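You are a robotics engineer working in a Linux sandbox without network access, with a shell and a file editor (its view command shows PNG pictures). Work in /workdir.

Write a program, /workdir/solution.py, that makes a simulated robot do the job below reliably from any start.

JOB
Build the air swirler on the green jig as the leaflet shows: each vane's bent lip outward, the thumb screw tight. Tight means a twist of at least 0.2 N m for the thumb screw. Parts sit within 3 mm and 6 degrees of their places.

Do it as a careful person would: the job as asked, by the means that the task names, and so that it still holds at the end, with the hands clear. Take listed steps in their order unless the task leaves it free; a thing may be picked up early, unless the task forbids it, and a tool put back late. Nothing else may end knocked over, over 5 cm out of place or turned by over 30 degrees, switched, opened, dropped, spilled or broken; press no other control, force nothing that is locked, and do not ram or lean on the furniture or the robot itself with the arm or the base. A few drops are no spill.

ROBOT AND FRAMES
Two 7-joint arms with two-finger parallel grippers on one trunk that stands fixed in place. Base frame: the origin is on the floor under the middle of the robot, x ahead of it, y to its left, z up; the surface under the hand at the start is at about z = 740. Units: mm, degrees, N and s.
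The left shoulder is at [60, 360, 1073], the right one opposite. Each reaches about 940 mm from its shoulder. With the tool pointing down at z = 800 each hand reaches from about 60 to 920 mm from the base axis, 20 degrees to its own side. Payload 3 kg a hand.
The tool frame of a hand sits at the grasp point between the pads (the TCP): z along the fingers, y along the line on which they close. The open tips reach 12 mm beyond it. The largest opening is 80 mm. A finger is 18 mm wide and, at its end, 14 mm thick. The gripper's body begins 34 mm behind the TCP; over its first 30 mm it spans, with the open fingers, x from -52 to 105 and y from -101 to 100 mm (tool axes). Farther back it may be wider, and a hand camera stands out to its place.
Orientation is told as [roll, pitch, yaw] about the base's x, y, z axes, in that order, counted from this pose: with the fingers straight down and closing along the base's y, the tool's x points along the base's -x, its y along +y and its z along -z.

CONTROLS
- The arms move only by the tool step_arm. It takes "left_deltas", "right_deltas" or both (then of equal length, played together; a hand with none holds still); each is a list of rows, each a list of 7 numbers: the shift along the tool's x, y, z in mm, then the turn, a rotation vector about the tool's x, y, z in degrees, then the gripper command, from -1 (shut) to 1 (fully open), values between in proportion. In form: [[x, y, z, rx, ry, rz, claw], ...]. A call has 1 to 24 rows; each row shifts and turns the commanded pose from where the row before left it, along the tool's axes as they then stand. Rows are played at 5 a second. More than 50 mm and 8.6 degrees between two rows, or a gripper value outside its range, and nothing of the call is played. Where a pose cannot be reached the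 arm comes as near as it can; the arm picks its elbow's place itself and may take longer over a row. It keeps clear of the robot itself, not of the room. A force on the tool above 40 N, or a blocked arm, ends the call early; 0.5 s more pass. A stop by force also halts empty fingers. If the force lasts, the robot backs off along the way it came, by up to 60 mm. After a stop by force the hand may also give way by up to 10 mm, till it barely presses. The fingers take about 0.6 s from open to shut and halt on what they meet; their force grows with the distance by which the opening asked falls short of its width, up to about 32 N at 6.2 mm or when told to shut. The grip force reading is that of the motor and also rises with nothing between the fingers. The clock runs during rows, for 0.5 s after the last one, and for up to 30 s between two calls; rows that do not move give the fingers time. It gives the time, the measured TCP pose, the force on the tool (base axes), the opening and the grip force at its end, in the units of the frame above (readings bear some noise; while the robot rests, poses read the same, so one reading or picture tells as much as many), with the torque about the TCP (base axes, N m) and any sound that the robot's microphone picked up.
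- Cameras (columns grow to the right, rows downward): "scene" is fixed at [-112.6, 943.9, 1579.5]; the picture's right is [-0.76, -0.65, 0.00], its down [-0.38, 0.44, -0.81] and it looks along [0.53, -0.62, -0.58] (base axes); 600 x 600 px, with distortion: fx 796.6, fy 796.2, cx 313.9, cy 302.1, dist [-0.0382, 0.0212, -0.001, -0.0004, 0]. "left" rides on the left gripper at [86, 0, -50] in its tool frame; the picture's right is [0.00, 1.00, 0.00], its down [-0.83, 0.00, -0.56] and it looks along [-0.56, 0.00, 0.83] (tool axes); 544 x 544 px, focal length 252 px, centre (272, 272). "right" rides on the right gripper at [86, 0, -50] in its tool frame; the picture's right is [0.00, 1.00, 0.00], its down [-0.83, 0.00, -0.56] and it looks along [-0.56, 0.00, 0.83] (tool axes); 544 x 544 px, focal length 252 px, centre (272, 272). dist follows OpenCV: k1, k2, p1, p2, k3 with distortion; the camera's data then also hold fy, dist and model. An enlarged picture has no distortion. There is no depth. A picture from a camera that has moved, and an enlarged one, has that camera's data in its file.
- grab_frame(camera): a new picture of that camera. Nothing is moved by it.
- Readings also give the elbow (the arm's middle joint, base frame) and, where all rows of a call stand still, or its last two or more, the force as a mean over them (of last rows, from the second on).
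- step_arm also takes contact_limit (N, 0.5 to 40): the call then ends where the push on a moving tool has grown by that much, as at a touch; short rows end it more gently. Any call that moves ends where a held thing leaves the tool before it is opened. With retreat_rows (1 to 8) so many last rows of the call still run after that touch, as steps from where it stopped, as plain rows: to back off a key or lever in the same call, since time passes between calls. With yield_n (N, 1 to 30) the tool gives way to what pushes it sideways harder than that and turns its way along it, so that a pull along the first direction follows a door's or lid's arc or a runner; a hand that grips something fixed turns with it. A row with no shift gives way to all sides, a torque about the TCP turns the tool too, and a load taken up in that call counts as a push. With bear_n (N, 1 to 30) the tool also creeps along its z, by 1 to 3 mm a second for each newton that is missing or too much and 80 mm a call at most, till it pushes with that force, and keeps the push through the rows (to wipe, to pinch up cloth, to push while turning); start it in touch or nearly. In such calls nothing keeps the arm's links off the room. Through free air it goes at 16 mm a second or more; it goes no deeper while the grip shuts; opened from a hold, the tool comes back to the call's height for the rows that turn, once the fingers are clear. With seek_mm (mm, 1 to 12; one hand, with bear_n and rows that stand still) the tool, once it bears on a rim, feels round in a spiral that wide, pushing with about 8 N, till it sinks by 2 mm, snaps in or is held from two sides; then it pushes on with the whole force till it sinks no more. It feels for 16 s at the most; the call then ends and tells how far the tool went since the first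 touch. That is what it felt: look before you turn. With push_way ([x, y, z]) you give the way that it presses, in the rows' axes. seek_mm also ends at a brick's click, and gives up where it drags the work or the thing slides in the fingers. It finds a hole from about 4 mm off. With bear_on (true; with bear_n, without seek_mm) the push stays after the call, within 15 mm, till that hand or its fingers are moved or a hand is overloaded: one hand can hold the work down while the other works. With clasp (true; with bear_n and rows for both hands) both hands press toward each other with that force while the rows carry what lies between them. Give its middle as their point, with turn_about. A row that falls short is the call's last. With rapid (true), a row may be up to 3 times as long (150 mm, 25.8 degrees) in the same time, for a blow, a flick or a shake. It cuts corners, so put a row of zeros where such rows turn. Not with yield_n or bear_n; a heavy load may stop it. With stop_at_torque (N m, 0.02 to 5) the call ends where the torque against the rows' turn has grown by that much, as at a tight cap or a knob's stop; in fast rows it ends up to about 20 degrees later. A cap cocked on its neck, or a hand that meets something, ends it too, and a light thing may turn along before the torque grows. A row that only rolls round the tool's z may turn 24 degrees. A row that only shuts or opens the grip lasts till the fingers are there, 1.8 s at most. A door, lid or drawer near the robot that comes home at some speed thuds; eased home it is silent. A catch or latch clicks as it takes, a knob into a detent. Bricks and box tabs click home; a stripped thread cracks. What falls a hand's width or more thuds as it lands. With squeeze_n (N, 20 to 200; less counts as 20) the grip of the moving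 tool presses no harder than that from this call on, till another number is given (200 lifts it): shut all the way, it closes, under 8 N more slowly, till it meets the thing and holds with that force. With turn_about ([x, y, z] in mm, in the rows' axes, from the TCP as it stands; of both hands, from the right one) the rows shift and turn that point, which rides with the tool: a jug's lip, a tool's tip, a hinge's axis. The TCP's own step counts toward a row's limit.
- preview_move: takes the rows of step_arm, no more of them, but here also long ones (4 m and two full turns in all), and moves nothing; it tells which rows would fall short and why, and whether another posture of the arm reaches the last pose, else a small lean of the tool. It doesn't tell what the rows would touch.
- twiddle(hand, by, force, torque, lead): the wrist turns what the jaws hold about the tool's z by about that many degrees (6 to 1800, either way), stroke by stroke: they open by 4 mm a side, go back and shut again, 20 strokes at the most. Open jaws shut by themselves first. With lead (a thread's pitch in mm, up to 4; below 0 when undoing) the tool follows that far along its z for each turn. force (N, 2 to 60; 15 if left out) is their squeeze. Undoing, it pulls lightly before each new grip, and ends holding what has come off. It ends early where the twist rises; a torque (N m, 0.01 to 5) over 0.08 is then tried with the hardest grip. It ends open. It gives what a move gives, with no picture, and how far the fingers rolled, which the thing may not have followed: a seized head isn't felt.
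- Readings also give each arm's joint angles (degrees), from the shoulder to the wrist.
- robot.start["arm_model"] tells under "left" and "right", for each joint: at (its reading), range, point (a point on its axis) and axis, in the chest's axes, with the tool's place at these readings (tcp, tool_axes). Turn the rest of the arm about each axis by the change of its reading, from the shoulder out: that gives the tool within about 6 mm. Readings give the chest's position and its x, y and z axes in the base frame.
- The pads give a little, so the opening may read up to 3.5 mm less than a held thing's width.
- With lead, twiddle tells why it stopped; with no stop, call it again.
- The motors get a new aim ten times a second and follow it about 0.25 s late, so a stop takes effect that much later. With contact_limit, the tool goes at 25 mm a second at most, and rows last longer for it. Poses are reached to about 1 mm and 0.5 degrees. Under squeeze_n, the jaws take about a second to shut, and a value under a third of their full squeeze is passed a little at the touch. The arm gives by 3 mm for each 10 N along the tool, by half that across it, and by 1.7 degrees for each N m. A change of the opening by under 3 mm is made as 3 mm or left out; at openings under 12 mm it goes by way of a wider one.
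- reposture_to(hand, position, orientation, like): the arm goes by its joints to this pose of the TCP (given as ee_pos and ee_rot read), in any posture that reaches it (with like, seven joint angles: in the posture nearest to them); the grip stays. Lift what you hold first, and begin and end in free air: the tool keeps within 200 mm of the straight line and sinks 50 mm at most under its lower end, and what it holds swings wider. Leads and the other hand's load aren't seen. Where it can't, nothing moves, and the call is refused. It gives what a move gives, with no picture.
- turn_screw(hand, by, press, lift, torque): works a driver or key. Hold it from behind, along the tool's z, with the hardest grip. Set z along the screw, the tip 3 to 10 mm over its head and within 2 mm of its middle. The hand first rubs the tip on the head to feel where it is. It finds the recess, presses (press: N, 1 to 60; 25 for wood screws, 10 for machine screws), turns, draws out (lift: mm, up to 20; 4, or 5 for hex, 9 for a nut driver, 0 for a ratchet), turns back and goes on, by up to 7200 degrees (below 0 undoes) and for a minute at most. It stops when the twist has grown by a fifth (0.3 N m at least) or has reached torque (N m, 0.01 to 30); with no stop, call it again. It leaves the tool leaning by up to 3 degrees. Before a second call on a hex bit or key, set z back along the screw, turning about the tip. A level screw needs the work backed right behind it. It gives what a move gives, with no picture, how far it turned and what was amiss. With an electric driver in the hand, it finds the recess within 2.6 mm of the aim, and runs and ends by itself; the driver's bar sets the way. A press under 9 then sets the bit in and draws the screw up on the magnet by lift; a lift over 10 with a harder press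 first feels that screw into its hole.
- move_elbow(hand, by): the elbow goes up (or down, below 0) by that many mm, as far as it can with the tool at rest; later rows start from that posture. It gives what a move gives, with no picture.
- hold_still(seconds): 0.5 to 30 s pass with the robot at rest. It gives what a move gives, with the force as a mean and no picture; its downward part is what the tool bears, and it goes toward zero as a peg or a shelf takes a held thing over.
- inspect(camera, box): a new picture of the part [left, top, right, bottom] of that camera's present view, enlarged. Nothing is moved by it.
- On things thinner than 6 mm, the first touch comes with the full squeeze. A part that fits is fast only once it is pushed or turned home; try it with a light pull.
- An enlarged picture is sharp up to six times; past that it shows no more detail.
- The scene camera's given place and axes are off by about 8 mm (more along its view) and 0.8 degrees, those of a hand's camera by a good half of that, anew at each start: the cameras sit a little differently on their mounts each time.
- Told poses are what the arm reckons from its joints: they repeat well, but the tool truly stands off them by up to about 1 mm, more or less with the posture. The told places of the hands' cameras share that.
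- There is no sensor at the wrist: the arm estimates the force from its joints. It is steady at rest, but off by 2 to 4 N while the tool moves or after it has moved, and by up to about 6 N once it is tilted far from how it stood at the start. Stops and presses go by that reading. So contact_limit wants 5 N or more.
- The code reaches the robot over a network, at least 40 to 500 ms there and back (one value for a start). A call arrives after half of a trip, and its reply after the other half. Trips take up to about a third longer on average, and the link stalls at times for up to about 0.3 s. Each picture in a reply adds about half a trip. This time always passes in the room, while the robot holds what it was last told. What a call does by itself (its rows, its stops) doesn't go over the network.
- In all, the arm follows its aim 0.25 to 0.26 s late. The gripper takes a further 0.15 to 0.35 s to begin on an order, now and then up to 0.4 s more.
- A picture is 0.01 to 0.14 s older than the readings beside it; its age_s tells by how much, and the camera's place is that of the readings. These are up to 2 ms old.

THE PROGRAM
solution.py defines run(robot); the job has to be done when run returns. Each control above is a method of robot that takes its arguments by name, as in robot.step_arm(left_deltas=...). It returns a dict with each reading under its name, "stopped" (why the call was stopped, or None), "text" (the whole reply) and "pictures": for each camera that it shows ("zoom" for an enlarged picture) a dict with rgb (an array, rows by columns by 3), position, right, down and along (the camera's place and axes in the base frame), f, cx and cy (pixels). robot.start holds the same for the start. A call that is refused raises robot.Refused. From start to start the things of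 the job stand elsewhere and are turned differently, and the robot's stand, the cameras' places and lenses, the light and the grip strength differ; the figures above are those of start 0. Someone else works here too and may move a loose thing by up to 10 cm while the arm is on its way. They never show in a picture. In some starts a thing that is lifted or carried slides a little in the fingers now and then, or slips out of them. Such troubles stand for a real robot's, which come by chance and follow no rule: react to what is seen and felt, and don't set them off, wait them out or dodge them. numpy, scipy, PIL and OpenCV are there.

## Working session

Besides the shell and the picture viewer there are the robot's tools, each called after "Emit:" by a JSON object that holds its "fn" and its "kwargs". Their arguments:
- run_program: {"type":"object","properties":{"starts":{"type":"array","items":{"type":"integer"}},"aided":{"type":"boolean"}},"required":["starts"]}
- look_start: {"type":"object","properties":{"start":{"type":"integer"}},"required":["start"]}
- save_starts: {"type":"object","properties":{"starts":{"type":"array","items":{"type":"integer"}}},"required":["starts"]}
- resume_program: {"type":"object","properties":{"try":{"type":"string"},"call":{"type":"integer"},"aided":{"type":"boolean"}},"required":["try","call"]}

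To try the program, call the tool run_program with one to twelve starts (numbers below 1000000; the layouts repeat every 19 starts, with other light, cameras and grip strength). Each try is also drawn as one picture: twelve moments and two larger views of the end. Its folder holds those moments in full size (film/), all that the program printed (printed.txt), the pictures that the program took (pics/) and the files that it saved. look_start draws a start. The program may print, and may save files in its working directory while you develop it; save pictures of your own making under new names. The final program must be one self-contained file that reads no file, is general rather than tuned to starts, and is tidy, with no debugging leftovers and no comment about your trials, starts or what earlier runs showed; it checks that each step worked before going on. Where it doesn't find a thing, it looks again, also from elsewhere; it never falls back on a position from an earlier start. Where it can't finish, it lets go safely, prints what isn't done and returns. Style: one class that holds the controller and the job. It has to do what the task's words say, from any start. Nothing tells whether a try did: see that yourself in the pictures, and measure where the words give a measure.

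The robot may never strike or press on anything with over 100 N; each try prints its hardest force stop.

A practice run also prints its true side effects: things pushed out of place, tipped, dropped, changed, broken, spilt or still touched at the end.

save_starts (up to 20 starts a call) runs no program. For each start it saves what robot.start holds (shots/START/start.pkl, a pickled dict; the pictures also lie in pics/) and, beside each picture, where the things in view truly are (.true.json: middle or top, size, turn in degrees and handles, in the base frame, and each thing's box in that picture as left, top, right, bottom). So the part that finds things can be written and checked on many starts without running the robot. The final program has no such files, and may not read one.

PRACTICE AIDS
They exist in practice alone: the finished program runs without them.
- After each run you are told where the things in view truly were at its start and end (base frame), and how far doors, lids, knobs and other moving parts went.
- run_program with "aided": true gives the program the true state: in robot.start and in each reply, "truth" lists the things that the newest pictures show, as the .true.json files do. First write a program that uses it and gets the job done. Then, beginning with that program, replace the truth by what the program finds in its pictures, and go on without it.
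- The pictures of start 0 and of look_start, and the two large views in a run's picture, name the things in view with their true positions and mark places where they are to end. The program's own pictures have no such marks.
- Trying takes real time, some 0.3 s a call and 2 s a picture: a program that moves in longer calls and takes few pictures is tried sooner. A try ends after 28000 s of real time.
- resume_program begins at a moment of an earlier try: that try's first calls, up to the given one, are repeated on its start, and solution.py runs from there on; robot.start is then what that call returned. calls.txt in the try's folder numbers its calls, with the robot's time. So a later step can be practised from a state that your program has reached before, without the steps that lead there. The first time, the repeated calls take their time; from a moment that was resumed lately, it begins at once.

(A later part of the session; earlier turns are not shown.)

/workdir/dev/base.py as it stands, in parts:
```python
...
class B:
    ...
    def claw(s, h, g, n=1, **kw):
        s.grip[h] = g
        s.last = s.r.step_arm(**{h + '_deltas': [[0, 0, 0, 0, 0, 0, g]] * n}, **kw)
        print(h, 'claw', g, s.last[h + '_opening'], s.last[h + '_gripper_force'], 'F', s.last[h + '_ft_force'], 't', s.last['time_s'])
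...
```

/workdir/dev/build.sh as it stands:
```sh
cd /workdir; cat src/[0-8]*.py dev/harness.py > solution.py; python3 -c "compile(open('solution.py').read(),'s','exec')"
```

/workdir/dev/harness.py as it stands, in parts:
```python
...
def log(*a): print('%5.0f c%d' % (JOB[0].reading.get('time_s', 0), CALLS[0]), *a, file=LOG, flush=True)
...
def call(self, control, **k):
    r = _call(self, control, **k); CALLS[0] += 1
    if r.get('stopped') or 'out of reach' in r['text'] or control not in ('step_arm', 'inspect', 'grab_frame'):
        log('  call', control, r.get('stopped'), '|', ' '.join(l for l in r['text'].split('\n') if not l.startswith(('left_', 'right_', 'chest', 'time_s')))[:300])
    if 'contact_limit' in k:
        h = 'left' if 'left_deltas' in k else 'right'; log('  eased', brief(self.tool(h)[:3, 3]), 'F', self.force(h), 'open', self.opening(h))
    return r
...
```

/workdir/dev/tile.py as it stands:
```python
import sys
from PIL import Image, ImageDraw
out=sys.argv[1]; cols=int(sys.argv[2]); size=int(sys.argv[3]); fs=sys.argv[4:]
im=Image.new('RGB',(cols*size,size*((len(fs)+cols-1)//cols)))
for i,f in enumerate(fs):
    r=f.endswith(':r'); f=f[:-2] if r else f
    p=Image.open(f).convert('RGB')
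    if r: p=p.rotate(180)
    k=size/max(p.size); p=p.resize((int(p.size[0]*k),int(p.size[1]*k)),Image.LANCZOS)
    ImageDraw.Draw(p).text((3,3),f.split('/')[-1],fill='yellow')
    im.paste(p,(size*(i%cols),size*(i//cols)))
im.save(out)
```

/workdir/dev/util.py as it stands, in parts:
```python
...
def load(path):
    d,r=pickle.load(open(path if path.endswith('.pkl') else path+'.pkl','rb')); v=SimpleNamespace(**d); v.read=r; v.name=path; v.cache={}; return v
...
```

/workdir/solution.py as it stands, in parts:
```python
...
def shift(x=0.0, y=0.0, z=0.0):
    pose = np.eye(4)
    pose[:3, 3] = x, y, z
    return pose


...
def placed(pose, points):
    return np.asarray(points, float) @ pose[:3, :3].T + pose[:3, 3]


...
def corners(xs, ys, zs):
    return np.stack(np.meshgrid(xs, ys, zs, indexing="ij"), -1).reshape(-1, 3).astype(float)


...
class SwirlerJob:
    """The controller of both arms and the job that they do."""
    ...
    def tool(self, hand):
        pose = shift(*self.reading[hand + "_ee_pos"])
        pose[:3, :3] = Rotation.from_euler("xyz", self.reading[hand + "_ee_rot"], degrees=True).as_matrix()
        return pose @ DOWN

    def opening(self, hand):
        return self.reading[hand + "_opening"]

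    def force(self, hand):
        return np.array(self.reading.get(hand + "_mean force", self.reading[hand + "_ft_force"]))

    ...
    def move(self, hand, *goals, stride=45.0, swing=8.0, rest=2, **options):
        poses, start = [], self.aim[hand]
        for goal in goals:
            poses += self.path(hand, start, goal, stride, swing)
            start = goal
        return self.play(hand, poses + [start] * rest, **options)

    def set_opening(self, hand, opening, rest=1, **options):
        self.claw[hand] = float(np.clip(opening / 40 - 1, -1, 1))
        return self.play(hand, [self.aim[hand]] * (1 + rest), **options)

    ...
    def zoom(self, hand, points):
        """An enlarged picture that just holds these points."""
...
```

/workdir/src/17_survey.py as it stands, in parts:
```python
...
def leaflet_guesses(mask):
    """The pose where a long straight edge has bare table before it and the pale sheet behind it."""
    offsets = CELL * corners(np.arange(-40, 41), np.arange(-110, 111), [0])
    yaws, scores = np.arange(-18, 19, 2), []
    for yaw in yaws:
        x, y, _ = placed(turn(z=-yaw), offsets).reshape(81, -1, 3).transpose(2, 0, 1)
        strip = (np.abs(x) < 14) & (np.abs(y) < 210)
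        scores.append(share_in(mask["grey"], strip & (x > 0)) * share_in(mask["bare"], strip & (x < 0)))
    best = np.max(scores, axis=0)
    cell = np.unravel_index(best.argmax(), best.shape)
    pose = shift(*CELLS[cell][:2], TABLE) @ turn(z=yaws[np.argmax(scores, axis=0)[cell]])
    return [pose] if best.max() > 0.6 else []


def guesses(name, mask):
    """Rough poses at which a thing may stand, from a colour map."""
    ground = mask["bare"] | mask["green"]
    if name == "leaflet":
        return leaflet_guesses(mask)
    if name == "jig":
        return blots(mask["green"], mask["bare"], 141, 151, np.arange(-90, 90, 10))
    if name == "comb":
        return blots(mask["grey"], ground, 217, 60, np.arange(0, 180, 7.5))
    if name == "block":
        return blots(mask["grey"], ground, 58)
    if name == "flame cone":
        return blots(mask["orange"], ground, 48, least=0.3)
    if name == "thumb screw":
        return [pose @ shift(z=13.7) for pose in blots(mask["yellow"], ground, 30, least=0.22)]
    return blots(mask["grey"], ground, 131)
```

View /workdir/pics/a.png

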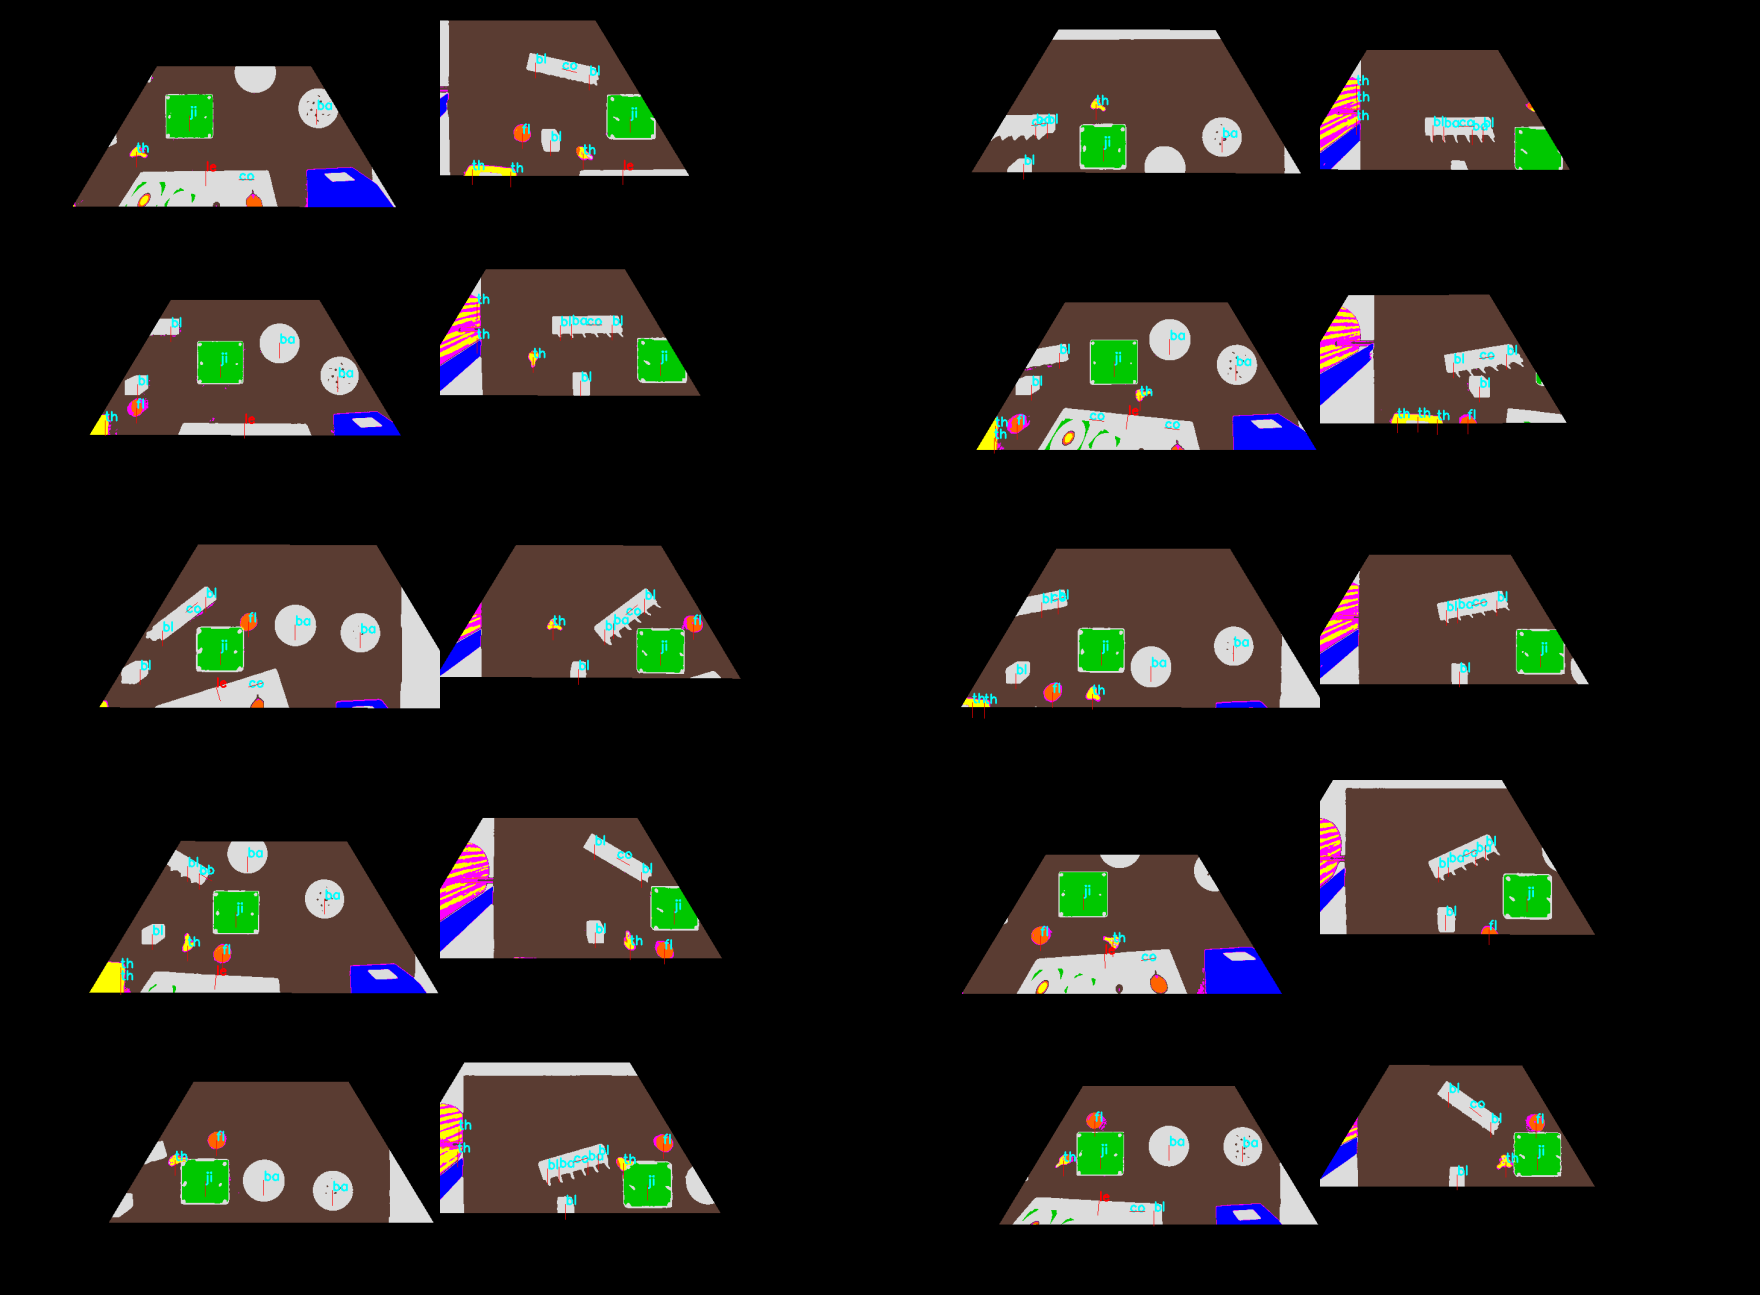

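```bash
cd /workdir; sed -i 's/np.arange(-18, 19, 2), \[\]/np.arange(-28, 29, 2), []/; s/np.arange(-40, 41), np.arange(-110, 111)/np.arange(-60, 61), np.arange(-110, 111)/; s/reshape(81, -1, 3)/reshape(121, -1, 3)/; s/return blots(mask\["grey"\], ground, 131)/return blots(mask["grey"], ground, 131, least=0.62)/' src/17_survey.py; sh dev/build.sh
```

```text
(no output)
```

Emit:
{"fn": "run_program", "kwargs": {"starts": [1], "aided": true}}

```text
start 1: the program ran to its end; ended at 288 s after 171 calls; force stops 0; side effects: sw vane2 is still touched; picture: runs/008_start1/film.png
truly, at the start (base frame, mm): back plate middle [687.0, 299.0, 773.0], turned -76.0 degrees; swirl vane middle [548.0, -4.0, 769.0], turned -36.0 degrees; swirl vane middle [527.0, -33.0, 769.0], turned -36.0 degrees; swirl vane middle [506.0, -62.0, 769.0], turned -36.0 degrees; swirl vane middle [485.0, -91.0, 769.0], turned -36.0 degrees; swirl vane middle [464.0, -121.0, 769.0], turned -36.0 degrees; swirl vane middle [443.0, -150.0, 769.0], turned -36.0 degrees; shroud plate middle [702.0, 492.0, 747.0], turned -121.0 degrees; flame cone middle [761.0, -223.0, 750.0], turned 27.0 degrees; thumb screw middle [676.0, -84.0, 754.0], turned -96.0 degrees; screw block middle [720.0, -150.0, 754.0], turned -90.0 degrees; vane comb middle [491.0, -77.0, 745.0], turned -126.0 degrees
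truly, at the end (base frame, mm): back plate middle [650.0, 120.0, 785.0], turned -90.0 degrees; swirl vane middle [692.0, 117.0, 781.0], turned 41.0 degrees; swirl vane middle [610.0, 125.0, 794.0], turned -139.0 degrees; swirl vane middle [506.0, -62.0, 769.0], turned -36.0 degrees; swirl vane middle [485.0, -92.0, 769.0], turned -36.0 degrees; swirl vane middle [674.0, 154.0, 781.0], turned 101.0 degrees; swirl vane middle [618.0, 146.0, 765.0], turned 157.0 degrees; shroud plate middle [702.0, 492.0, 747.0], turned -121.0 degrees; flame cone middle [761.0, -223.0, 750.0], turned 27.0 degrees; thumb screw middle [676.0, -84.0, 754.0], turned -96.0 degrees; vane comb middle [491.0, -77.0, 745.0], turned -126.0 degrees; screw block middle [720.0, -150.0, 754.0], turned -90.0 degrees; swirler leaflet middle [957.0, 64.0, 873.0], turned -89.0 degrees
FAILED RuntimeError('the vane 2 would not go into its seat')
```

```bash
cd /workdir; cut -c1-210 runs/008_start1/log.txt | head -150
```

```text
    8 c4 > calibrate left
   15 c10   mount q0.97 3.3 -1.9 0.5 -0.0 -0.1 0.1
   15 c10 < calibrate None cpu 0.7
   15 c10 > calibrate right
   23 c16   mount q0.99 -3.0 -0.1 2.0 0.2 0.1 -0.1
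   23 c16 < calibrate None cpu 0.7
   23 c16 > survey
   27 c19   fit v8 jig q0.97 d -0.2 -0.9 -1.2 0.2 -0.0 0.0 <650 119 739 h0 l0>
   27 c20   fit v9 back plate q1.00 d 2.0 0.8 -1.7 0.1 0.1 -15.8 <688 299 738 h-16 l0>
   27 c21   fit v10 shroud plate q1.00 d 4.9 2.4 -1.6 0.0 0.1 -1.1 <703 492 738 h-1 l0>
   34 c24   fit v12 leaflet q0.71 d 3.4 -10.4 0.0 -0.0 0.0 0.8 <859 134 740 h1 l0>
   39 c27   fit v14 flame cone q1.00 d -6.6 6.7 -1.0 0.2 0.1 -0.0 <759 -223 739 h0 l0>
   39 c28   fit v15 thumb screw q0.67 d -2.4 13.0 0.2 0.1 0.1 -95.6 <676 -69 754 h-96 l0>
   39 c29   fit v16 thumb screw q0.18 d -0.1 0.0 -0.1 -0.0 -0.0 -121.0 <842 -272 754 h-121 l0>
   39 c30   fit v17 thumb screw q0.35 d -21.1 -3.2 0.1 -0.1 0.0 152.1 <861 -275 754 h152 l0>
   39 c31   fit v18 block q0.98 d -3.5 7.9 0.3 0.0 -0.0 0.0 <718 -150 740 h0 l0>
   46 c34   fit v20 comb q0.75 d -0.7 2.4 -0.8 0.2 -0.1 1.9 <490 -77 739 h54 l0>
   46 c34   fit v20 vane 1 q0.27 d 0.3 -0.3 -0.3 0.2 0.1 0.3 <437 -150 751 h145 l0>
   46 c34   fit v20 vane 2 q0.39 d 0.6 0.0 -0.2 0.5 -0.2 0.3 <458 -121 751 h145 l1>
   46 c34   fit v20 vane 3 q0.35 d 0.4 0.0 -0.2 0.3 -0.1 0.0 <479 -92 751 h144 l0>
   46 c34   fit v20 vane 4 q0.35 d 0.7 0.5 -0.1 0.7 -0.2 0.4 <499 -62 751 h145 l1>
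   46 c34   fit v20 vane 5 q0.50 d 0.6 0.7 -0.1 0.6 -0.1 -0.1 <520 -33 751 h144 l1>
   46 c34   fit v20 vane 6 q0.52 d 0.4 0.6 -0.1 0.5 0.1 -0.1 <542 -4 751 h144 l1>
   46 c34   fit v20 vane 1 q0.79 d -0.3 -0.2 -0.1 -0.1 -0.2 -0.6 <542 -4 751 h-36 l0>
   46 c34   fit v20 vane 2 q0.77 d -0.2 -0.1 -0.3 0.1 -0.0 -0.8 <521 -33 751 h-36 l0>
   46 c34   fit v20 vane 3 q0.82 d -0.1 -0.0 -0.3 0.1 -0.0 -0.3 <500 -62 751 h-36 l0>
   46 c34   fit v20 vane 4 q0.82 d -0.2 0.0 -0.3 -0.0 -0.0 -0.1 <479 -92 751 h-36 l0>
   46 c34   fit v20 vane 5 q0.84 d -0.1 0.1 -0.3 -0.0 -0.0 0.0 <458 -121 751 h-36 l0>
   46 c34   fit v20 vane 6 q0.76 d -0.1 0.3 -0.4 0.0 -0.2 -0.1 <437 -150 751 h-36 l0>
   46 c35   fit v21 thumb screw q0.55 d -6.1 13.5 0.2 0.1 0.1 -94.0 <676 -68 754 h-94 l0>
   46 c36   fit v22 thumb screw q0.26 d 8.5 -11.5 0.2 -0.1 0.1 113.9 <831 -402 754 h114 l0>
   46 c37   fit v23 thumb screw q0.26 d 8.6 -15.0 -0.2 -0.0 -0.0 -127.0 <831 -365 754 h-127 l0>
   56 c41   fit v25 thumb screw q0.77 d -3.5 -4.9 0.8 -0.1 -0.1 -95.8 <677 -67 754 h-96 l0>
   67 c47 < survey None cpu 7.8
   67 c47 > plan back plate [144] (<650 119 752 h30 l0> <650 119 752 h90 l0> <650 119 752 h150 l0> <650 119 752 h-150 l0> <650 119 752 h-90 l0> <650 119 752 h-30 l0>)
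   67 c47 < plan (left grip<-0 0 39 h150 l0> <650 119 752 h-30 l0>) cpu 0.0
   67 c47 > take left back plate grip<-0 0 39 h150 l0>
   76 c51   fit v29 back plate q0.05 d 1.0 5.7 0.2 -0.1 0.0 1.4 <691 304 740 h-14 l0>
   76 c51 > find_again back plate
   79 c54   fit v31 back plate q1.00 d 1.7 -0.5 -1.5 0.0 0.0 -15.5 <622 276 739 h-16 l0>
   79 c54 < find_again None cpu 0.5
   79 c54 < take False cpu 0.7
   79 c54 > plan back plate [144] (<650 119 752 h30 l0> <650 119 752 h90 l0> <650 119 752 h150 l0> <650 119 752 h-150 l0> <650 119 752 h-90 l0> <650 119 752 h-30 l0>)
   79 c54 < plan (left grip<-0 0 39 h135 l0> <650 119 752 h-30 l0>) cpu 0.0
   79 c54 > take left back plate grip<-0 0 39 h135 l0>
   83 c56   fit v32 back plate q1.00 d -0.3 1.0 -0.1 -0.0 -0.0 0.0 <622 277 740 h-16 l0>
   86 c57   offset [-0.09  0.07 -0.31]
   88 c58   eased [621.5 276.9 779.1] F [1.22 0.   0.56] open 45.9
   91 c60 < take True cpu 0.2
   91 c60 > seat left back plate jig <-0 0 12 h-30 l0> 9.5
   94 c62   fit v33 back plate q1.00 d -0.2 -0.1 0.5 -0.3 0.1 -0.2 <650 120 775 h-30 l0>
   94 c62   fit v33 jig q1.00 d -0.7 0.5 0.1 -0.0 -0.0 0.0 <649 120 740 h0 l0>
   94 c62 > lower left <649 120 791 h105 l0> 9.5 [-0.5 -0.2 38.8]
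   96 c63   offset [-0.11  0.32 -0.52]
   97 c64   offset [0.17 0.59 0.18]
   99 c65   offset [0.17 0.49 0.08]
  102 c66   eased [649.2 120.4 791.1] F [-0.04  0.28  0.02] open 25.7
  102 c66   offset [0.19 0.32 0.28]
  102 c66 < lower True cpu 0.0
  107 c69 < seat None cpu 0.1
  107 c69 > seated left back plate
  107 c70   fit v34 jig q0.92 d 0.0 -0.0 -0.2 0.0 -0.0 -0.0 <649 120 740 h0 l0>
  107 c70   fit v34 back plate q1.00 d 0.2 0.4 0.2 -0.1 0.1 0.0 <649 120 752 h-30 l0>
  107 c70 < seated True cpu 0.1
  107 c70 > next_vane_move
  107 c70 < next_vane_move (vane 6 left grip<-1 -0 30 h-0 l0> back plate <-31 28 10 h-170 l0>) cpu 0.0
  107 c70 > take left vane 6 grip<-1 -0 30 h-0 l0>
  114 c73   fit v35 comb q1.00 d 0.0 0.3 0.2 -0.0 -0.1 -0.0 <490 -77 740 h-126 l0>
  114 c73   fit v35 vane 6 q0.75 d 0.1 -0.2 0.1 -0.3 -0.3 -0.8 <437 -151 751 h-36 l0>
  117 c74   offset [ 1.39  0.79 -0.28]
  119 c75   eased [ 436.  -149.7  781.5] F [1.26 1.03 0.19] open 16.5
  122 c77 < take True cpu 0.2
  122 c77 > seat left vane 6 back plate <-31 28 10 h-170 l0> 7.4
  130 c80   fit v36 vane 6 q0.87 d -0.3 0.3 0.4 1.2 0.6 -0.1 <637 161 784 h160 l1>
  130 c80   fit v36 back plate q1.00 d 0.8 0.6 0.5 -0.3 -0.1 0.5 <650 120 752 h-29 l0>
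  130 c80 > lower left <639 158 792 h161 l1> 7.4 [ 1.5 -0.3 29.8]
  132 c81   offset [-0.01  2.21 -0.17]
  134 c82   offset [ 0.09  0.31 -0.17]
  135 c83   offset [0.29 0.51 0.03]
  138 c84   eased [638.4 158.1 793.3] F [-1.27  0.46  5.06] open 2.3
  138 c84   offset [-0.21 -0.09  1.23]
  138 c84 < lower True cpu 0.0
  143 c87 < seat None cpu 0.2
  143 c87 > seated left vane 6
  143 c88   fit v37 back plate q0.95 d -0.4 -0.2 -0.1 -0.0 0.0 -0.4 <650 120 752 h-30 l0>
  143 c88   fit v37 vane 6 q0.16 d -0.6 1.2 0.4 1.8 -0.1 0.1 <637 158 762 h160 l2>
  143 c88 < seated False cpu 0.1
  143 c88 > next_vane_move
  143 c88 < next_vane_move (vane 5 left grip<-1 -0 30 h-0 l0> back plate <9 40 10 h130 l0>) cpu 0.0
  143 c88 > take left vane 5 grip<-1 -0 30 h-0 l0>
  152 c91   fit v38 comb q1.00 d -0.1 -0.2 -0.1 -0.1 0.0 -0.0 <490 -77 740 h-126 l0>
  152 c91   fit v38 vane 5 q0.72 d -0.0 -0.2 0.1 -0.5 -0.3 -0.7 <458 -121 751 h-36 l1>
  154 c92   offset [ 0.98  1.4  -0.12]
  156 c93   eased [ 457.2 -120.5  781.3] F [-0.09  0.53  0.78] open 17.5
  159 c95 < take True cpu 0.2
  159 c95 > seat left vane 5 back plate <9 40 10 h130 l0> 7.4
  165 c97   fit v39 vane 5 q0.85 d 0.3 -0.1 0.8 0.2 0.2 -0.4 <677 153 784 h100 l0>
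  165 c97   fit v39 back plate q0.97 d -0.1 -0.4 0.5 -0.1 0.0 0.0 <649 120 753 h-30 l0>
  165 c97 > lower left <677 149 792 h101 l0> 7.4 [ 1.4  0.1 29.6]
  167 c98   offset [0.11 2.68 0.81]
  169 c99   offset [-0.29 -0.02 -0.69]
  170 c100   offset [-0.09  0.18  0.01]
  173 c101   eased [677.1 148.9 793.2] F [-0.9   0.88  5.33] open 2.6
  173 c101   offset [0.31 0.08 1.11]
  173 c101 < lower True cpu 0.0
  178 c104 < seat None cpu 0.3
  178 c104 > seated left vane 5
  178 c105   fit v40 back plate q0.95 d 0.1 -0.1 -0.1 -0.1 0.0 0.0 <649 119 752 h-30 l0>
  178 c105   fit v40 vane 5 q0.78 d -0.3 -0.0 0.5 0.0 -0.4 0.5 <677 150 762 h101 l0>
  178 c105 < seated True cpu 0.1
  178 c105 > next_vane_move
  178 c105 < next_vane_move (vane 1 left grip<-2 0 30 h180 l0> back plate <39 13 10 h70 l0>) cpu 0.0
  178 c105 > take left vane 1 grip<-2 0 30 h180 l0>
  182 c107   fit v41 comb q1.00 d 0.2 -0.4 -0.2 -0.1 -0.0 -0.0 <489 -77 740 h-126 l0>
  182 c107   fit v41 vane 1 q0.74 d -0.0 -0.1 0.1 -0.2 -0.2 -0.1 <542 -4 751 h-36 l0>
  184 c108   offset [0.6  1.62 0.69]
  186 c109   eased [540.9  -2.8 780.9] F [ 0.9   0.52 -0.05] open 17.5
  190 c111 < take True cpu 0.2
  190 c111 > seat left vane 1 back plate <39 13 10 h70 l0> 7.4
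  193 c113   fit v42 vane 1 q0.84 d -1.2 -0.1 0.9 -0.2 0.0 -0.6 <690 113 785 h40 l0>
  193 c113   fit v42 back plate q0.92 d -0.7 0.4 0.4 0.0 0.1 0.0 <649 120 752 h-30 l0>
  193 c113 > lower left <689 111 792 h-139 l0> 7.4 [-0.2 -0.1 29.2]
  196 c114   offset [0.35 2.2  0.49]
  197 c115   offset [ 0.25  1.3  -0.01]
  198 c116   offset [-0.05  0.3  -0.11]
  201 c117   eased [689.2 110.9 792.5] F [-1.29 -1.23  3.77] open 2.6
  201 c117   offset [-0.05 -0.6   0.89]
  201 c117 < lower True cpu 0.0
  206 c120 < seat None cpu 0.2
  206 c120 > seated left vane 1
  206 c121   fit v43 back plate q0.92 d 0.0 0.1 -0.1 -0.0 0.1 0.0 <649 120 752 h-30 l0>
  206 c121   fit v43 vane 1 q0.79 d -0.1 -0.2 0.9 -0.1 -0.3 0.6 <689 112 763 h41 l0>
  206 c121 < seated True cpu 0.1
  206 c121 > next_vane_move
  206 c121 < next_vane_move (vane 2 right grip<-1 -0 30 h-0 l0> back plate <-39 -13 10 h-110 l0>) cpu 0.0
  206 c121 > take right vane 2 grip<-1 -0 30 h-0 l0>
  218 c125   fit v44 comb q1.00 d -0.6 0.3 1.0 -0.3 0.0 0.2 <490 -77 741 h-125 l0>
  218 c125   fit v44 vane 2 q0.84 d -0.3 -0.7 0.1 -0.7 -0.4 0.3 <521 -33 752 h-35 l1>
  220 c126   offset [ 0.26 -0.09  0.58]
  223 c127   eased [520.  -32.1 781.8] F [ 0.29 -0.02 -1.33] open 16.8
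  226 c129 < take True cpu 0.3
  226 c129 > seat right vane 2 back plate <-39 -13 10 h-110 l0> 7.4
  230 c131   fit v45 vane 2 q0.87 d 1.5 0.2 -0.2 0.8 -0.1 -0.3 <607 127 783 h-140 l1>
  230 c131   fit v45 back plate q0.95 d -0.2 0.9 1.5 0.2 0.0 0.1 <649 121 753 h-30 l0>
  230 c131 > lower right <611 131 793 h-139 l1> 7.4 [ 2.7 -0.2 29.9]
  232 c132   offset [0.38 0.37 0.01]
  234 c133   offset [0.88 0.67 2.81]
  236 c134   offset [0.91 0.64 4.99]
  238 c135   call step_arm stopped in row 6 (right hand): the force on the tool changed by as much as was asked; the commanded pose now lies on the row's line, as far along as the tool got | right joints allow 
  238 c135   eased [611.3 131.1 807.6] F [ 0.8  0.4 -0.9] open 2.3
```

```bash
cd /workdir; R=runs/008_start1; python3 dev/tile.py pics/a.png 3 544 $R/v0{33,35,36,37,39,40}.jpg; grep -n "^8[4-7]\|^ *8[4-7]" $R/calls.txt | cut -c1-250
```

```text
84:84 138.2 s step_arm
85:85 140.2 s step_arm
86:86 141.6 s step_arm
87:87 143.2 s step_arm
```

View /workdir/pics/a.png

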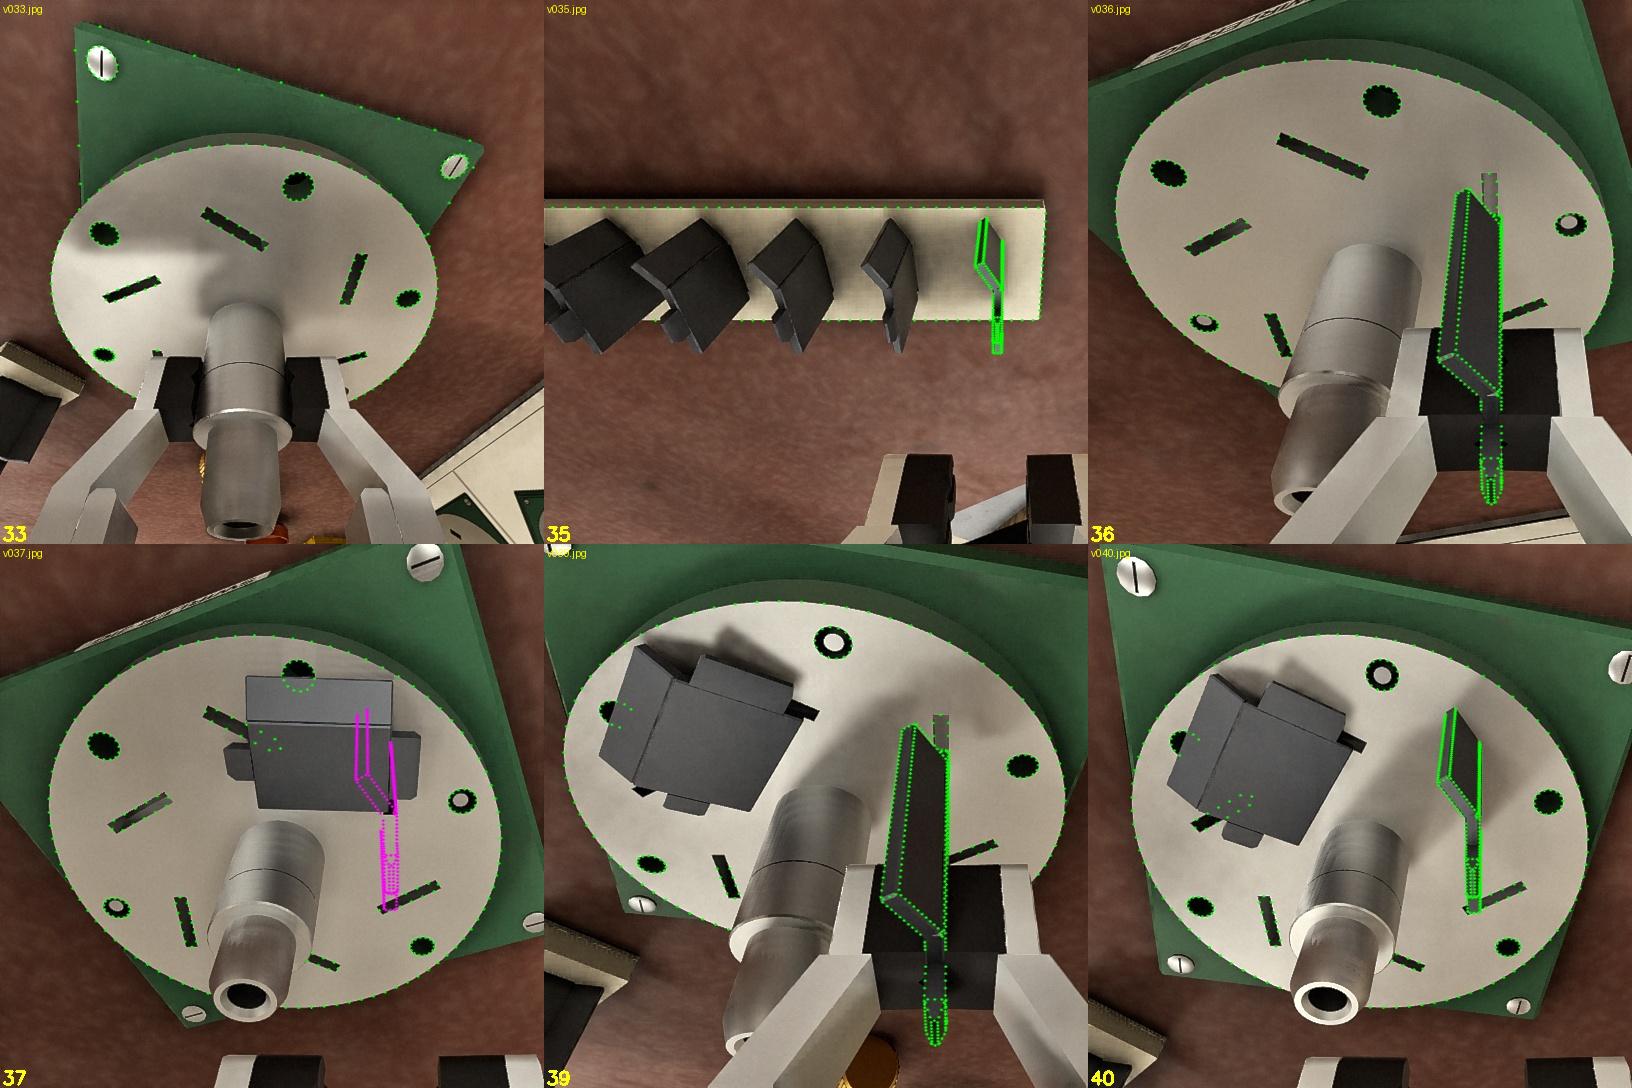

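```bash
cd /workdir; cat > dev/exp.py <<'E'
def run(robot):
    j = JOB[0] = SwirlerJob(robot); h='left'; j.claw[h]=-1
    def pic(): j.zoom(h, placed(j.tool(h), corners([-25,25],[-20,20],[-12,40]))); log(j.tool(h)[:3,3], j.force(h), j.opening(h), j.reading['left_gripper_force'], [(t['centre'],t['tilt']) for t in j.reading.get('truth',[]) if 'swirl vane' in t['name']])
    pic(); j.set_opening(h,17,rest=2); pic()
    j.move(h, j.aim[h] @ shift(z=-20), stride=7, rest=0); pic()
    j.move(h, j.aim[h] @ shift(z=-55), stride=28); pic()
E
cat src/[0-8]*.py dev/harness.py dev/exp.py > solution.py
```

```text
(no output)
```

Emit:
{"fn": "resume_program", "kwargs": {"try": "008_start1", "call": 84, "aided": true}}

```text
start 1: the program crashed; ended at 138 s after 0 calls; force stops 0; side effects: sw vane6 is still touched; picture: runs/009_start1/film.png
truly, at the start (base frame, mm): back plate middle [687.0, 299.0, 773.0], turned -76.0 degrees; swirl vane middle [548.0, -4.0, 769.0], turned -36.0 degrees; swirl vane middle [527.0, -33.0, 769.0], turned -36.0 degrees; swirl vane middle [506.0, -62.0, 769.0], turned -36.0 degrees; swirl vane middle [485.0, -91.0, 769.0], turned -36.0 degrees; swirl vane middle [464.0, -121.0, 769.0], turned -36.0 degrees; swirl vane middle [443.0, -150.0, 769.0], turned -36.0 degrees; shroud plate middle [702.0, 492.0, 747.0], turned -121.0 degrees; flame cone middle [761.0, -223.0, 750.0], turned 27.0 degrees; thumb screw middle [676.0, -84.0, 754.0], turned -96.0 degrees; screw block middle [720.0, -150.0, 754.0], turned -90.0 degrees; vane comb middle [491.0, -77.0, 745.0], turned -126.0 degrees
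truly, at the end (base frame, mm): back plate middle [650.0, 120.0, 785.0], turned -90.0 degrees; swirl vane middle [548.0, -4.0, 769.0], turned -36.0 degrees; swirl vane middle [527.0, -33.0, 769.0], turned -36.0 degrees; swirl vane middle [506.0, -62.0, 769.0], turned -36.0 degrees; swirl vane middle [485.0, -91.0, 769.0], turned -36.0 degrees; swirl vane middle [464.0, -121.0, 769.0], turned -36.0 degrees; shroud plate middle [702.0, 492.0, 747.0], turned -121.0 degrees; flame cone middle [761.0, -223.0, 750.0], turned 27.0 degrees; thumb screw middle [676.0, -84.0, 754.0], turned -96.0 degrees; vane comb middle [491.0, -77.0, 745.0], turned -126.0 degrees; screw block middle [720.0, -150.0, 754.0], turned -90.0 degrees; swirler leaflet middle [957.0, 64.0, 873.0], turned -89.0 degrees
Traceback (most recent call last):
  File "solution.py", line 1220, in run
    pic(); j.set_opening(h,17,rest=2); pic()
    ~~~^^
  File "solution.py", line 1219, in pic
    def pic(): j.zoom(h, placed(j.tool(h), corners([-25,25],[-20,20],[-12,40]))); log(j.tool(h)[:3,3], j.force(h), j.opening(h), j.reading['left_gripper_force'], [(t['centre'],t['tilt']) for t in j.reading.get('truth',[]) if 'swirl vane' in t['name']])
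               ~~~~~~^^^^^^^^^^^^^^^^^^^^^^^^^^^^^^^^^^^^^^^^^^^^^^^^^^^^^^^^^^^
  File "solution.py", line 696, in zoom
    lens = self.robot.start["pictures"][hand]
           ~~~~~~~~~~~~~~~~~~~~~~~~~~~~^^^^^^
KeyError: 'left'
```

```bash
cd /workdir; sed -i 's|^    j = JOB\[0\] = SwirlerJob(robot); h=|    robot.start["pictures"]=pickle.load(open("/workdir/shots/1/start.pkl","rb"))["pictures"]\n    j = JOB[0] = SwirlerJob(robot); h=|' dev/exp.py; cat src/[0-8]*.py dev/harness.py dev/exp.py > solution.py
```

```text
(no output)
```

Emit:
{"fn": "resume_program", "kwargs": {"try": "008_start1", "call": 84, "aided": true}}

```text
start 1: the program ran to its end; ended at 145 s after 7 calls; force stops 0; side effects: none; picture: runs/010_start1/film.png
truly, at the start (base frame, mm): back plate middle [687.0, 299.0, 773.0], turned -76.0 degrees; swirl vane middle [548.0, -4.0, 769.0], turned -36.0 degrees; swirl vane middle [527.0, -33.0, 769.0], turned -36.0 degrees; swirl vane middle [506.0, -62.0, 769.0], turned -36.0 degrees; swirl vane middle [485.0, -91.0, 769.0], turned -36.0 degrees; swirl vane middle [464.0, -121.0, 769.0], turned -36.0 degrees; swirl vane middle [443.0, -150.0, 769.0], turned -36.0 degrees; shroud plate middle [702.0, 492.0, 747.0], turned -121.0 degrees; flame cone middle [761.0, -223.0, 750.0], turned 27.0 degrees; thumb screw middle [676.0, -84.0, 754.0], turned -96.0 degrees; screw block middle [720.0, -150.0, 754.0], turned -90.0 degrees; vane comb middle [491.0, -77.0, 745.0], turned -126.0 degrees
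truly, at the end (base frame, mm): back plate middle [650.0, 120.0, 785.0], turned -90.0 degrees; swirl vane middle [548.0, -4.0, 769.0], turned -36.0 degrees; swirl vane middle [527.0, -33.0, 769.0], turned -36.0 degrees; swirl vane middle [506.0, -62.0, 769.0], turned -36.0 degrees; swirl vane middle [485.0, -91.0, 769.0], turned -36.0 degrees; swirl vane middle [464.0, -121.0, 769.0], turned -36.0 degrees; swirl vane middle [633.0, 158.0, 781.0], turned 160.0 degrees; shroud plate middle [702.0, 492.0, 747.0], turned -121.0 degrees; flame cone middle [761.0, -223.0, 750.0], turned 27.0 degrees; thumb screw middle [676.0, -84.0, 754.0], turned -96.0 degrees; vane comb middle [491.0, -77.0, 745.0], turned -126.0 degrees; swirler leaflet middle [957.0, 64.0, 873.0], turned -89.0 degrees; screw block middle [720.0, -150.0, 754.0], turned -90.0 degrees
```

```bash
cd /workdir; R=runs/010_start1; cat $R/log.txt; python3 dev/tile.py pics/a.png 4 420 $R/v00{1,2,3,4}.jpg; ls runs/008_start1/film; sed -n 80,89p runs/008_start1/calls.txt
```

```text
  138 c1 [638.5 158.1 793.5] [-1.27  0.46  5.06] 2.3 34.7 [([548.0, -4.0, 769.0], 0), ([527.0, -33.0, 769.0], 0), ([506.0, -62.0, 769.0], 0), ([485.0, -91.0, 769.0], 0), ([464.0, -121.0, 769.0], 0), ([634.0, 157.0, 781.0], 0)]
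  141 c3 [638.4 158.  793.4] [ 0.57 -0.46  0.74] 17.2 0.0 [([548.0, -4.0, 769.0], 0), ([527.0, -33.0, 769.0], 0), ([506.0, -62.0, 769.0], 0), ([485.0, -91.0, 769.0], 0), ([464.0, -121.0, 769.0], 0), ([635.0, 161.0, 782.0], 10)]
  143 c5 [638.6 157.7 811.1] [-0.2  0.3 -1.6] 17.5 0.1 [([548.0, -4.0, 769.0], 0), ([527.0, -33.0, 769.0], 0), ([506.0, -62.0, 769.0], 0), ([485.0, -91.0, 769.0], 0), ([464.0, -121.0, 769.0], 0), ([634.0, 158.0, 781.0], 1)]
  145 c7 [638.9 156.8 866.3] [ 0.45 -0.57 -0.52] 17.5 0.0 [([548.0, -4.0, 769.0], 0), ([527.0, -33.0, 769.0], 0), ([506.0, -62.0, 769.0], 0), ([485.0, -91.0, 769.0], 0), ([464.0, -121.0, 769.0], 0), ([633.0, 158.0, 781.0], 0)]
00_0s.png
01_21s.png
02_39s.png
03_60s.png
04_79s.png
05_97s.png
06_121s.png
07_143s.png
08_175s.png
09_209s.png
10_245s.png
11_288s.png
80 130.6 s inspect
81 132.4 s step_arm
82 133.8 s step_arm
83 135.2 s step_arm
84 138.2 s step_arm
85 140.2 s step_arm
86 141.6 s step_arm
87 143.2 s step_arm
88 143.5 s inspect
89 149.5 s step_arm
```

View /workdir/pics/a.png

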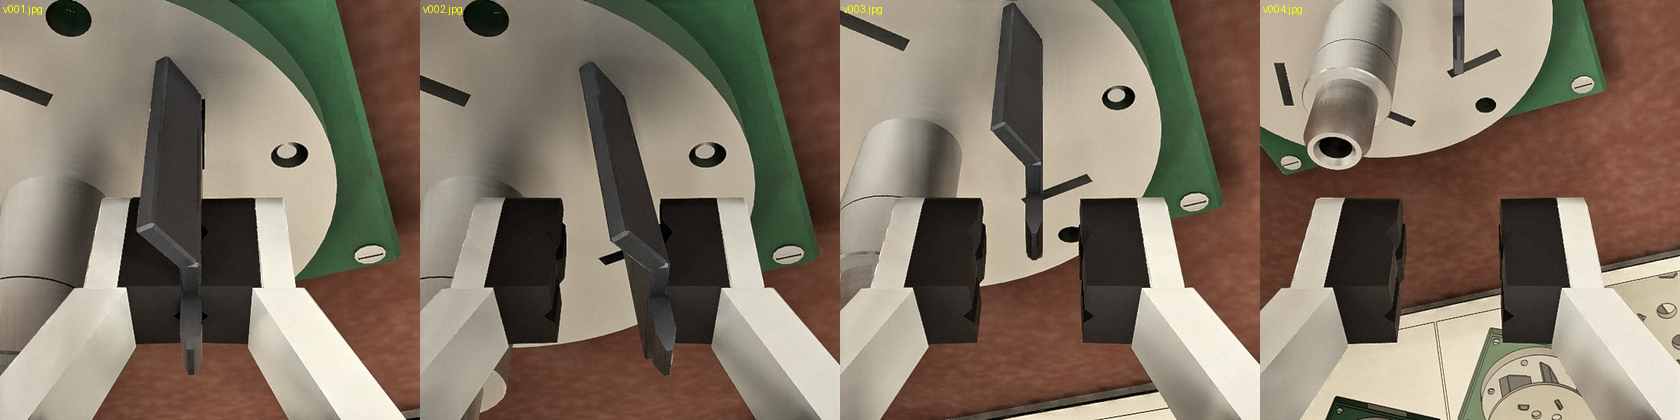

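```bash
cd /workdir; cat > dev/exp.py <<'E'
def run(robot):
    robot.start["pictures"]=pickle.load(open("/workdir/shots/1/start.pkl","rb"))["pictures"]
    j = JOB[0] = SwirlerJob(robot); h='left'; j.claw[h]=-1
    def pic():
        r=j.call('grab_frame',camera=h) if 0 else None
        j.zoom(h, placed(j.tool(h), corners([-10,10],[-16,16],[-12,14]))); log(j.tool(h)[:3,3], j.force(h), j.opening(h), j.reading['left_gripper_force'], [(t['centre'],t['tilt']) for t in j.reading.get('truth',[]) if 'swirl vane' in t['name']][-1])
    j.set_opening(h,17,rest=2); pic()
    j.call('hold_still',seconds=2); pic()
    j.set_opening(h,21,rest=2); pic()
    j.set_opening(h,25,rest=2); pic()
    j.call('hold_still',seconds=1); pic()
E
cat src/[0-8]*.py dev/harness.py dev/exp.py > solution.py
```

```text
(no output)
```

Emit:
{"fn": "resume_program", "kwargs": {"try": "008_start1", "call": 84, "aided": true}}

```text
start 1: the program ran to its end; ended at 150 s after 10 calls; force stops 0; side effects: none; picture: runs/011_start1/film.png
truly, at the start (base frame, mm): back plate middle [687.0, 299.0, 773.0], turned -76.0 degrees; swirl vane middle [548.0, -4.0, 769.0], turned -36.0 degrees; swirl vane middle [527.0, -33.0, 769.0], turned -36.0 degrees; swirl vane middle [506.0, -62.0, 769.0], turned -36.0 degrees; swirl vane middle [485.0, -91.0, 769.0], turned -36.0 degrees; swirl vane middle [464.0, -121.0, 769.0], turned -36.0 degrees; swirl vane middle [443.0, -150.0, 769.0], turned -36.0 degrees; shroud plate middle [702.0, 492.0, 747.0], turned -121.0 degrees; flame cone middle [761.0, -223.0, 750.0], turned 27.0 degrees; thumb screw middle [676.0, -84.0, 754.0], turned -96.0 degrees; screw block middle [720.0, -150.0, 754.0], turned -90.0 degrees; vane comb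 middle [491.0, -77.0, 745.0], turned -126.0 degrees
truly, at the end (base frame, mm): back plate middle [650.0, 120.0, 785.0], turned -90.0 degrees; swirl vane middle [548.0, -4.0, 769.0], turned -36.0 degrees; swirl vane middle [527.0, -33.0, 769.0], turned -36.0 degrees; swirl vane middle [506.0, -62.0, 769.0], turned -36.0 degrees; swirl vane middle [485.0, -91.0, 769.0], turned -36.0 degrees; swirl vane middle [464.0, -121.0, 769.0], turned -36.0 degrees; swirl vane middle [633.0, 158.0, 781.0], turned 160.0 degrees; shroud plate middle [702.0, 492.0, 747.0], turned -121.0 degrees; flame cone middle [761.0, -223.0, 750.0], turned 27.0 degrees; thumb screw middle [676.0, -84.0, 754.0], turned -96.0 degrees; vane comb middle [491.0, -77.0, 745.0], turned -126.0 degrees; screw block middle [720.0, -150.0, 754.0], turned -90.0 degrees; swirler leaflet middle [957.0, 64.0, 873.0], turned -89.0 degrees
```

```bash
cd /workdir; R=runs/011_start1; grep -v call $R/log.txt; python3 dev/tile.py pics/a.png 3 544 $R/v00{1,2,3}.jpg
```

```text
  140 c2 [638.4 158.  793.4] [ 0.83 -0.27  0.55] 17.2 0.0 ([635.0, 161.0, 782.0], 10)
  143 c4 [638.4 158.  793.5] [ 0.91 -0.29  0.46] 17.5 0.1 ([635.0, 161.0, 782.0], 10)
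  145 c6 [638.5 158.1 793.5] [ 1.23 -0.08  0.56] 21.4 0.0 ([633.0, 157.0, 781.0], 1)
  147 c8 [638.4 158.  793.5] [1.42 0.17 0.5 ] 25.4 0.1 ([633.0, 158.0, 781.0], 0)
  150 c10 [638.4 158.  793.5] [1.43 0.19 0.52] 25.4 0.1 ([633.0, 158.0, 781.0], 0)
```

View /workdir/pics/a.png

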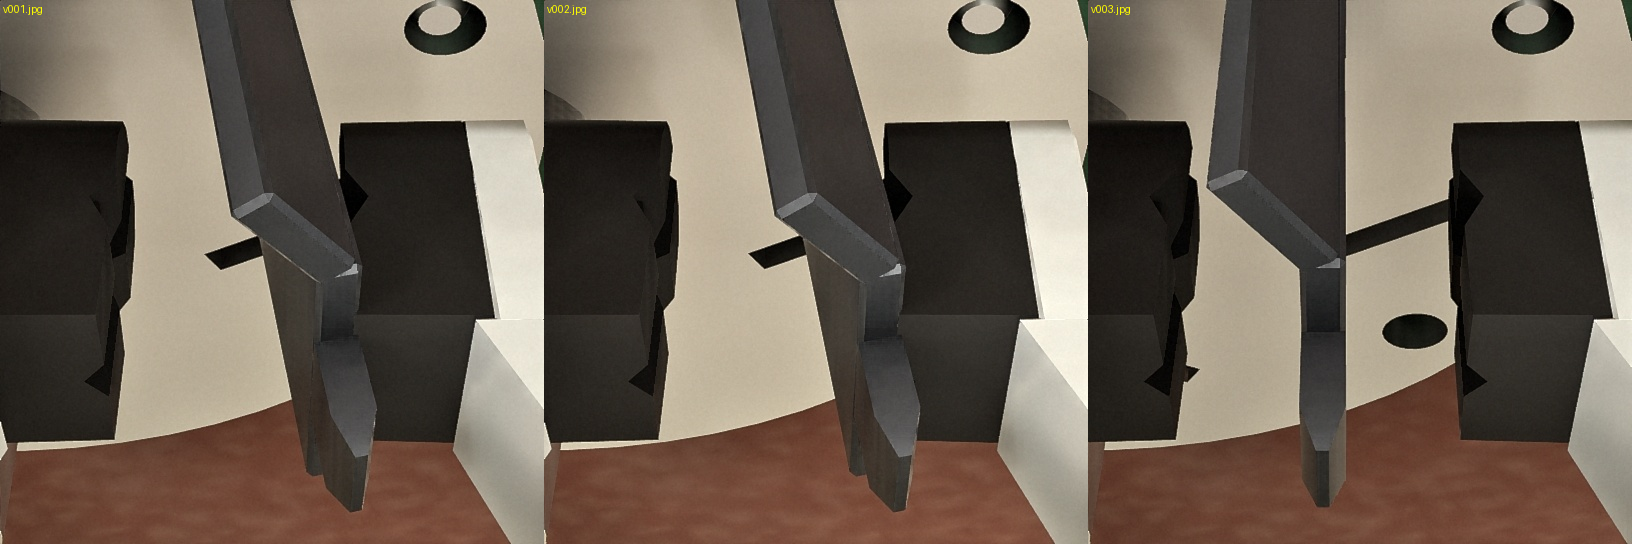

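```bash
cd /workdir; cat > dev/exp.py <<'E'
def run(robot):
    robot.start["pictures"]=pickle.load(open("/workdir/shots/1/start.pkl","rb"))["pictures"]
    j = JOB[0] = SwirlerJob(robot); h='left'; j.claw[h]=-1
    def tr():
        r=j.call('grab_frame',camera=h); return [(t['centre'],t['tilt']) for t in r.get('truth',[]) if 'swirl vane' in t['name']][-1]
    P=j.tool(h); j.set_opening(h,24,rest=1)
    for dz in (0,-3,2,-1,-4,1,-2,3):
        for dy in (-0.7,0.7):
            j.move(h,shift(z=dz)@P@shift(y=dy),stride=3,rest=1)
            j.set_opening(h,0,rest=2); o=j.opening(h); f=j.force(h); z=j.tool(h)[2,3]
            j.set_opening(h,17,rest=1); t=tr(); log(dz,dy,round(z-P[2,3],1),o,f,t)
            if t[1]>2: j.set_opening(h,24,rest=1)
E
cat src/[0-8]*.py dev/harness.py dev/exp.py > solution.py
```

```text
(no output)
```

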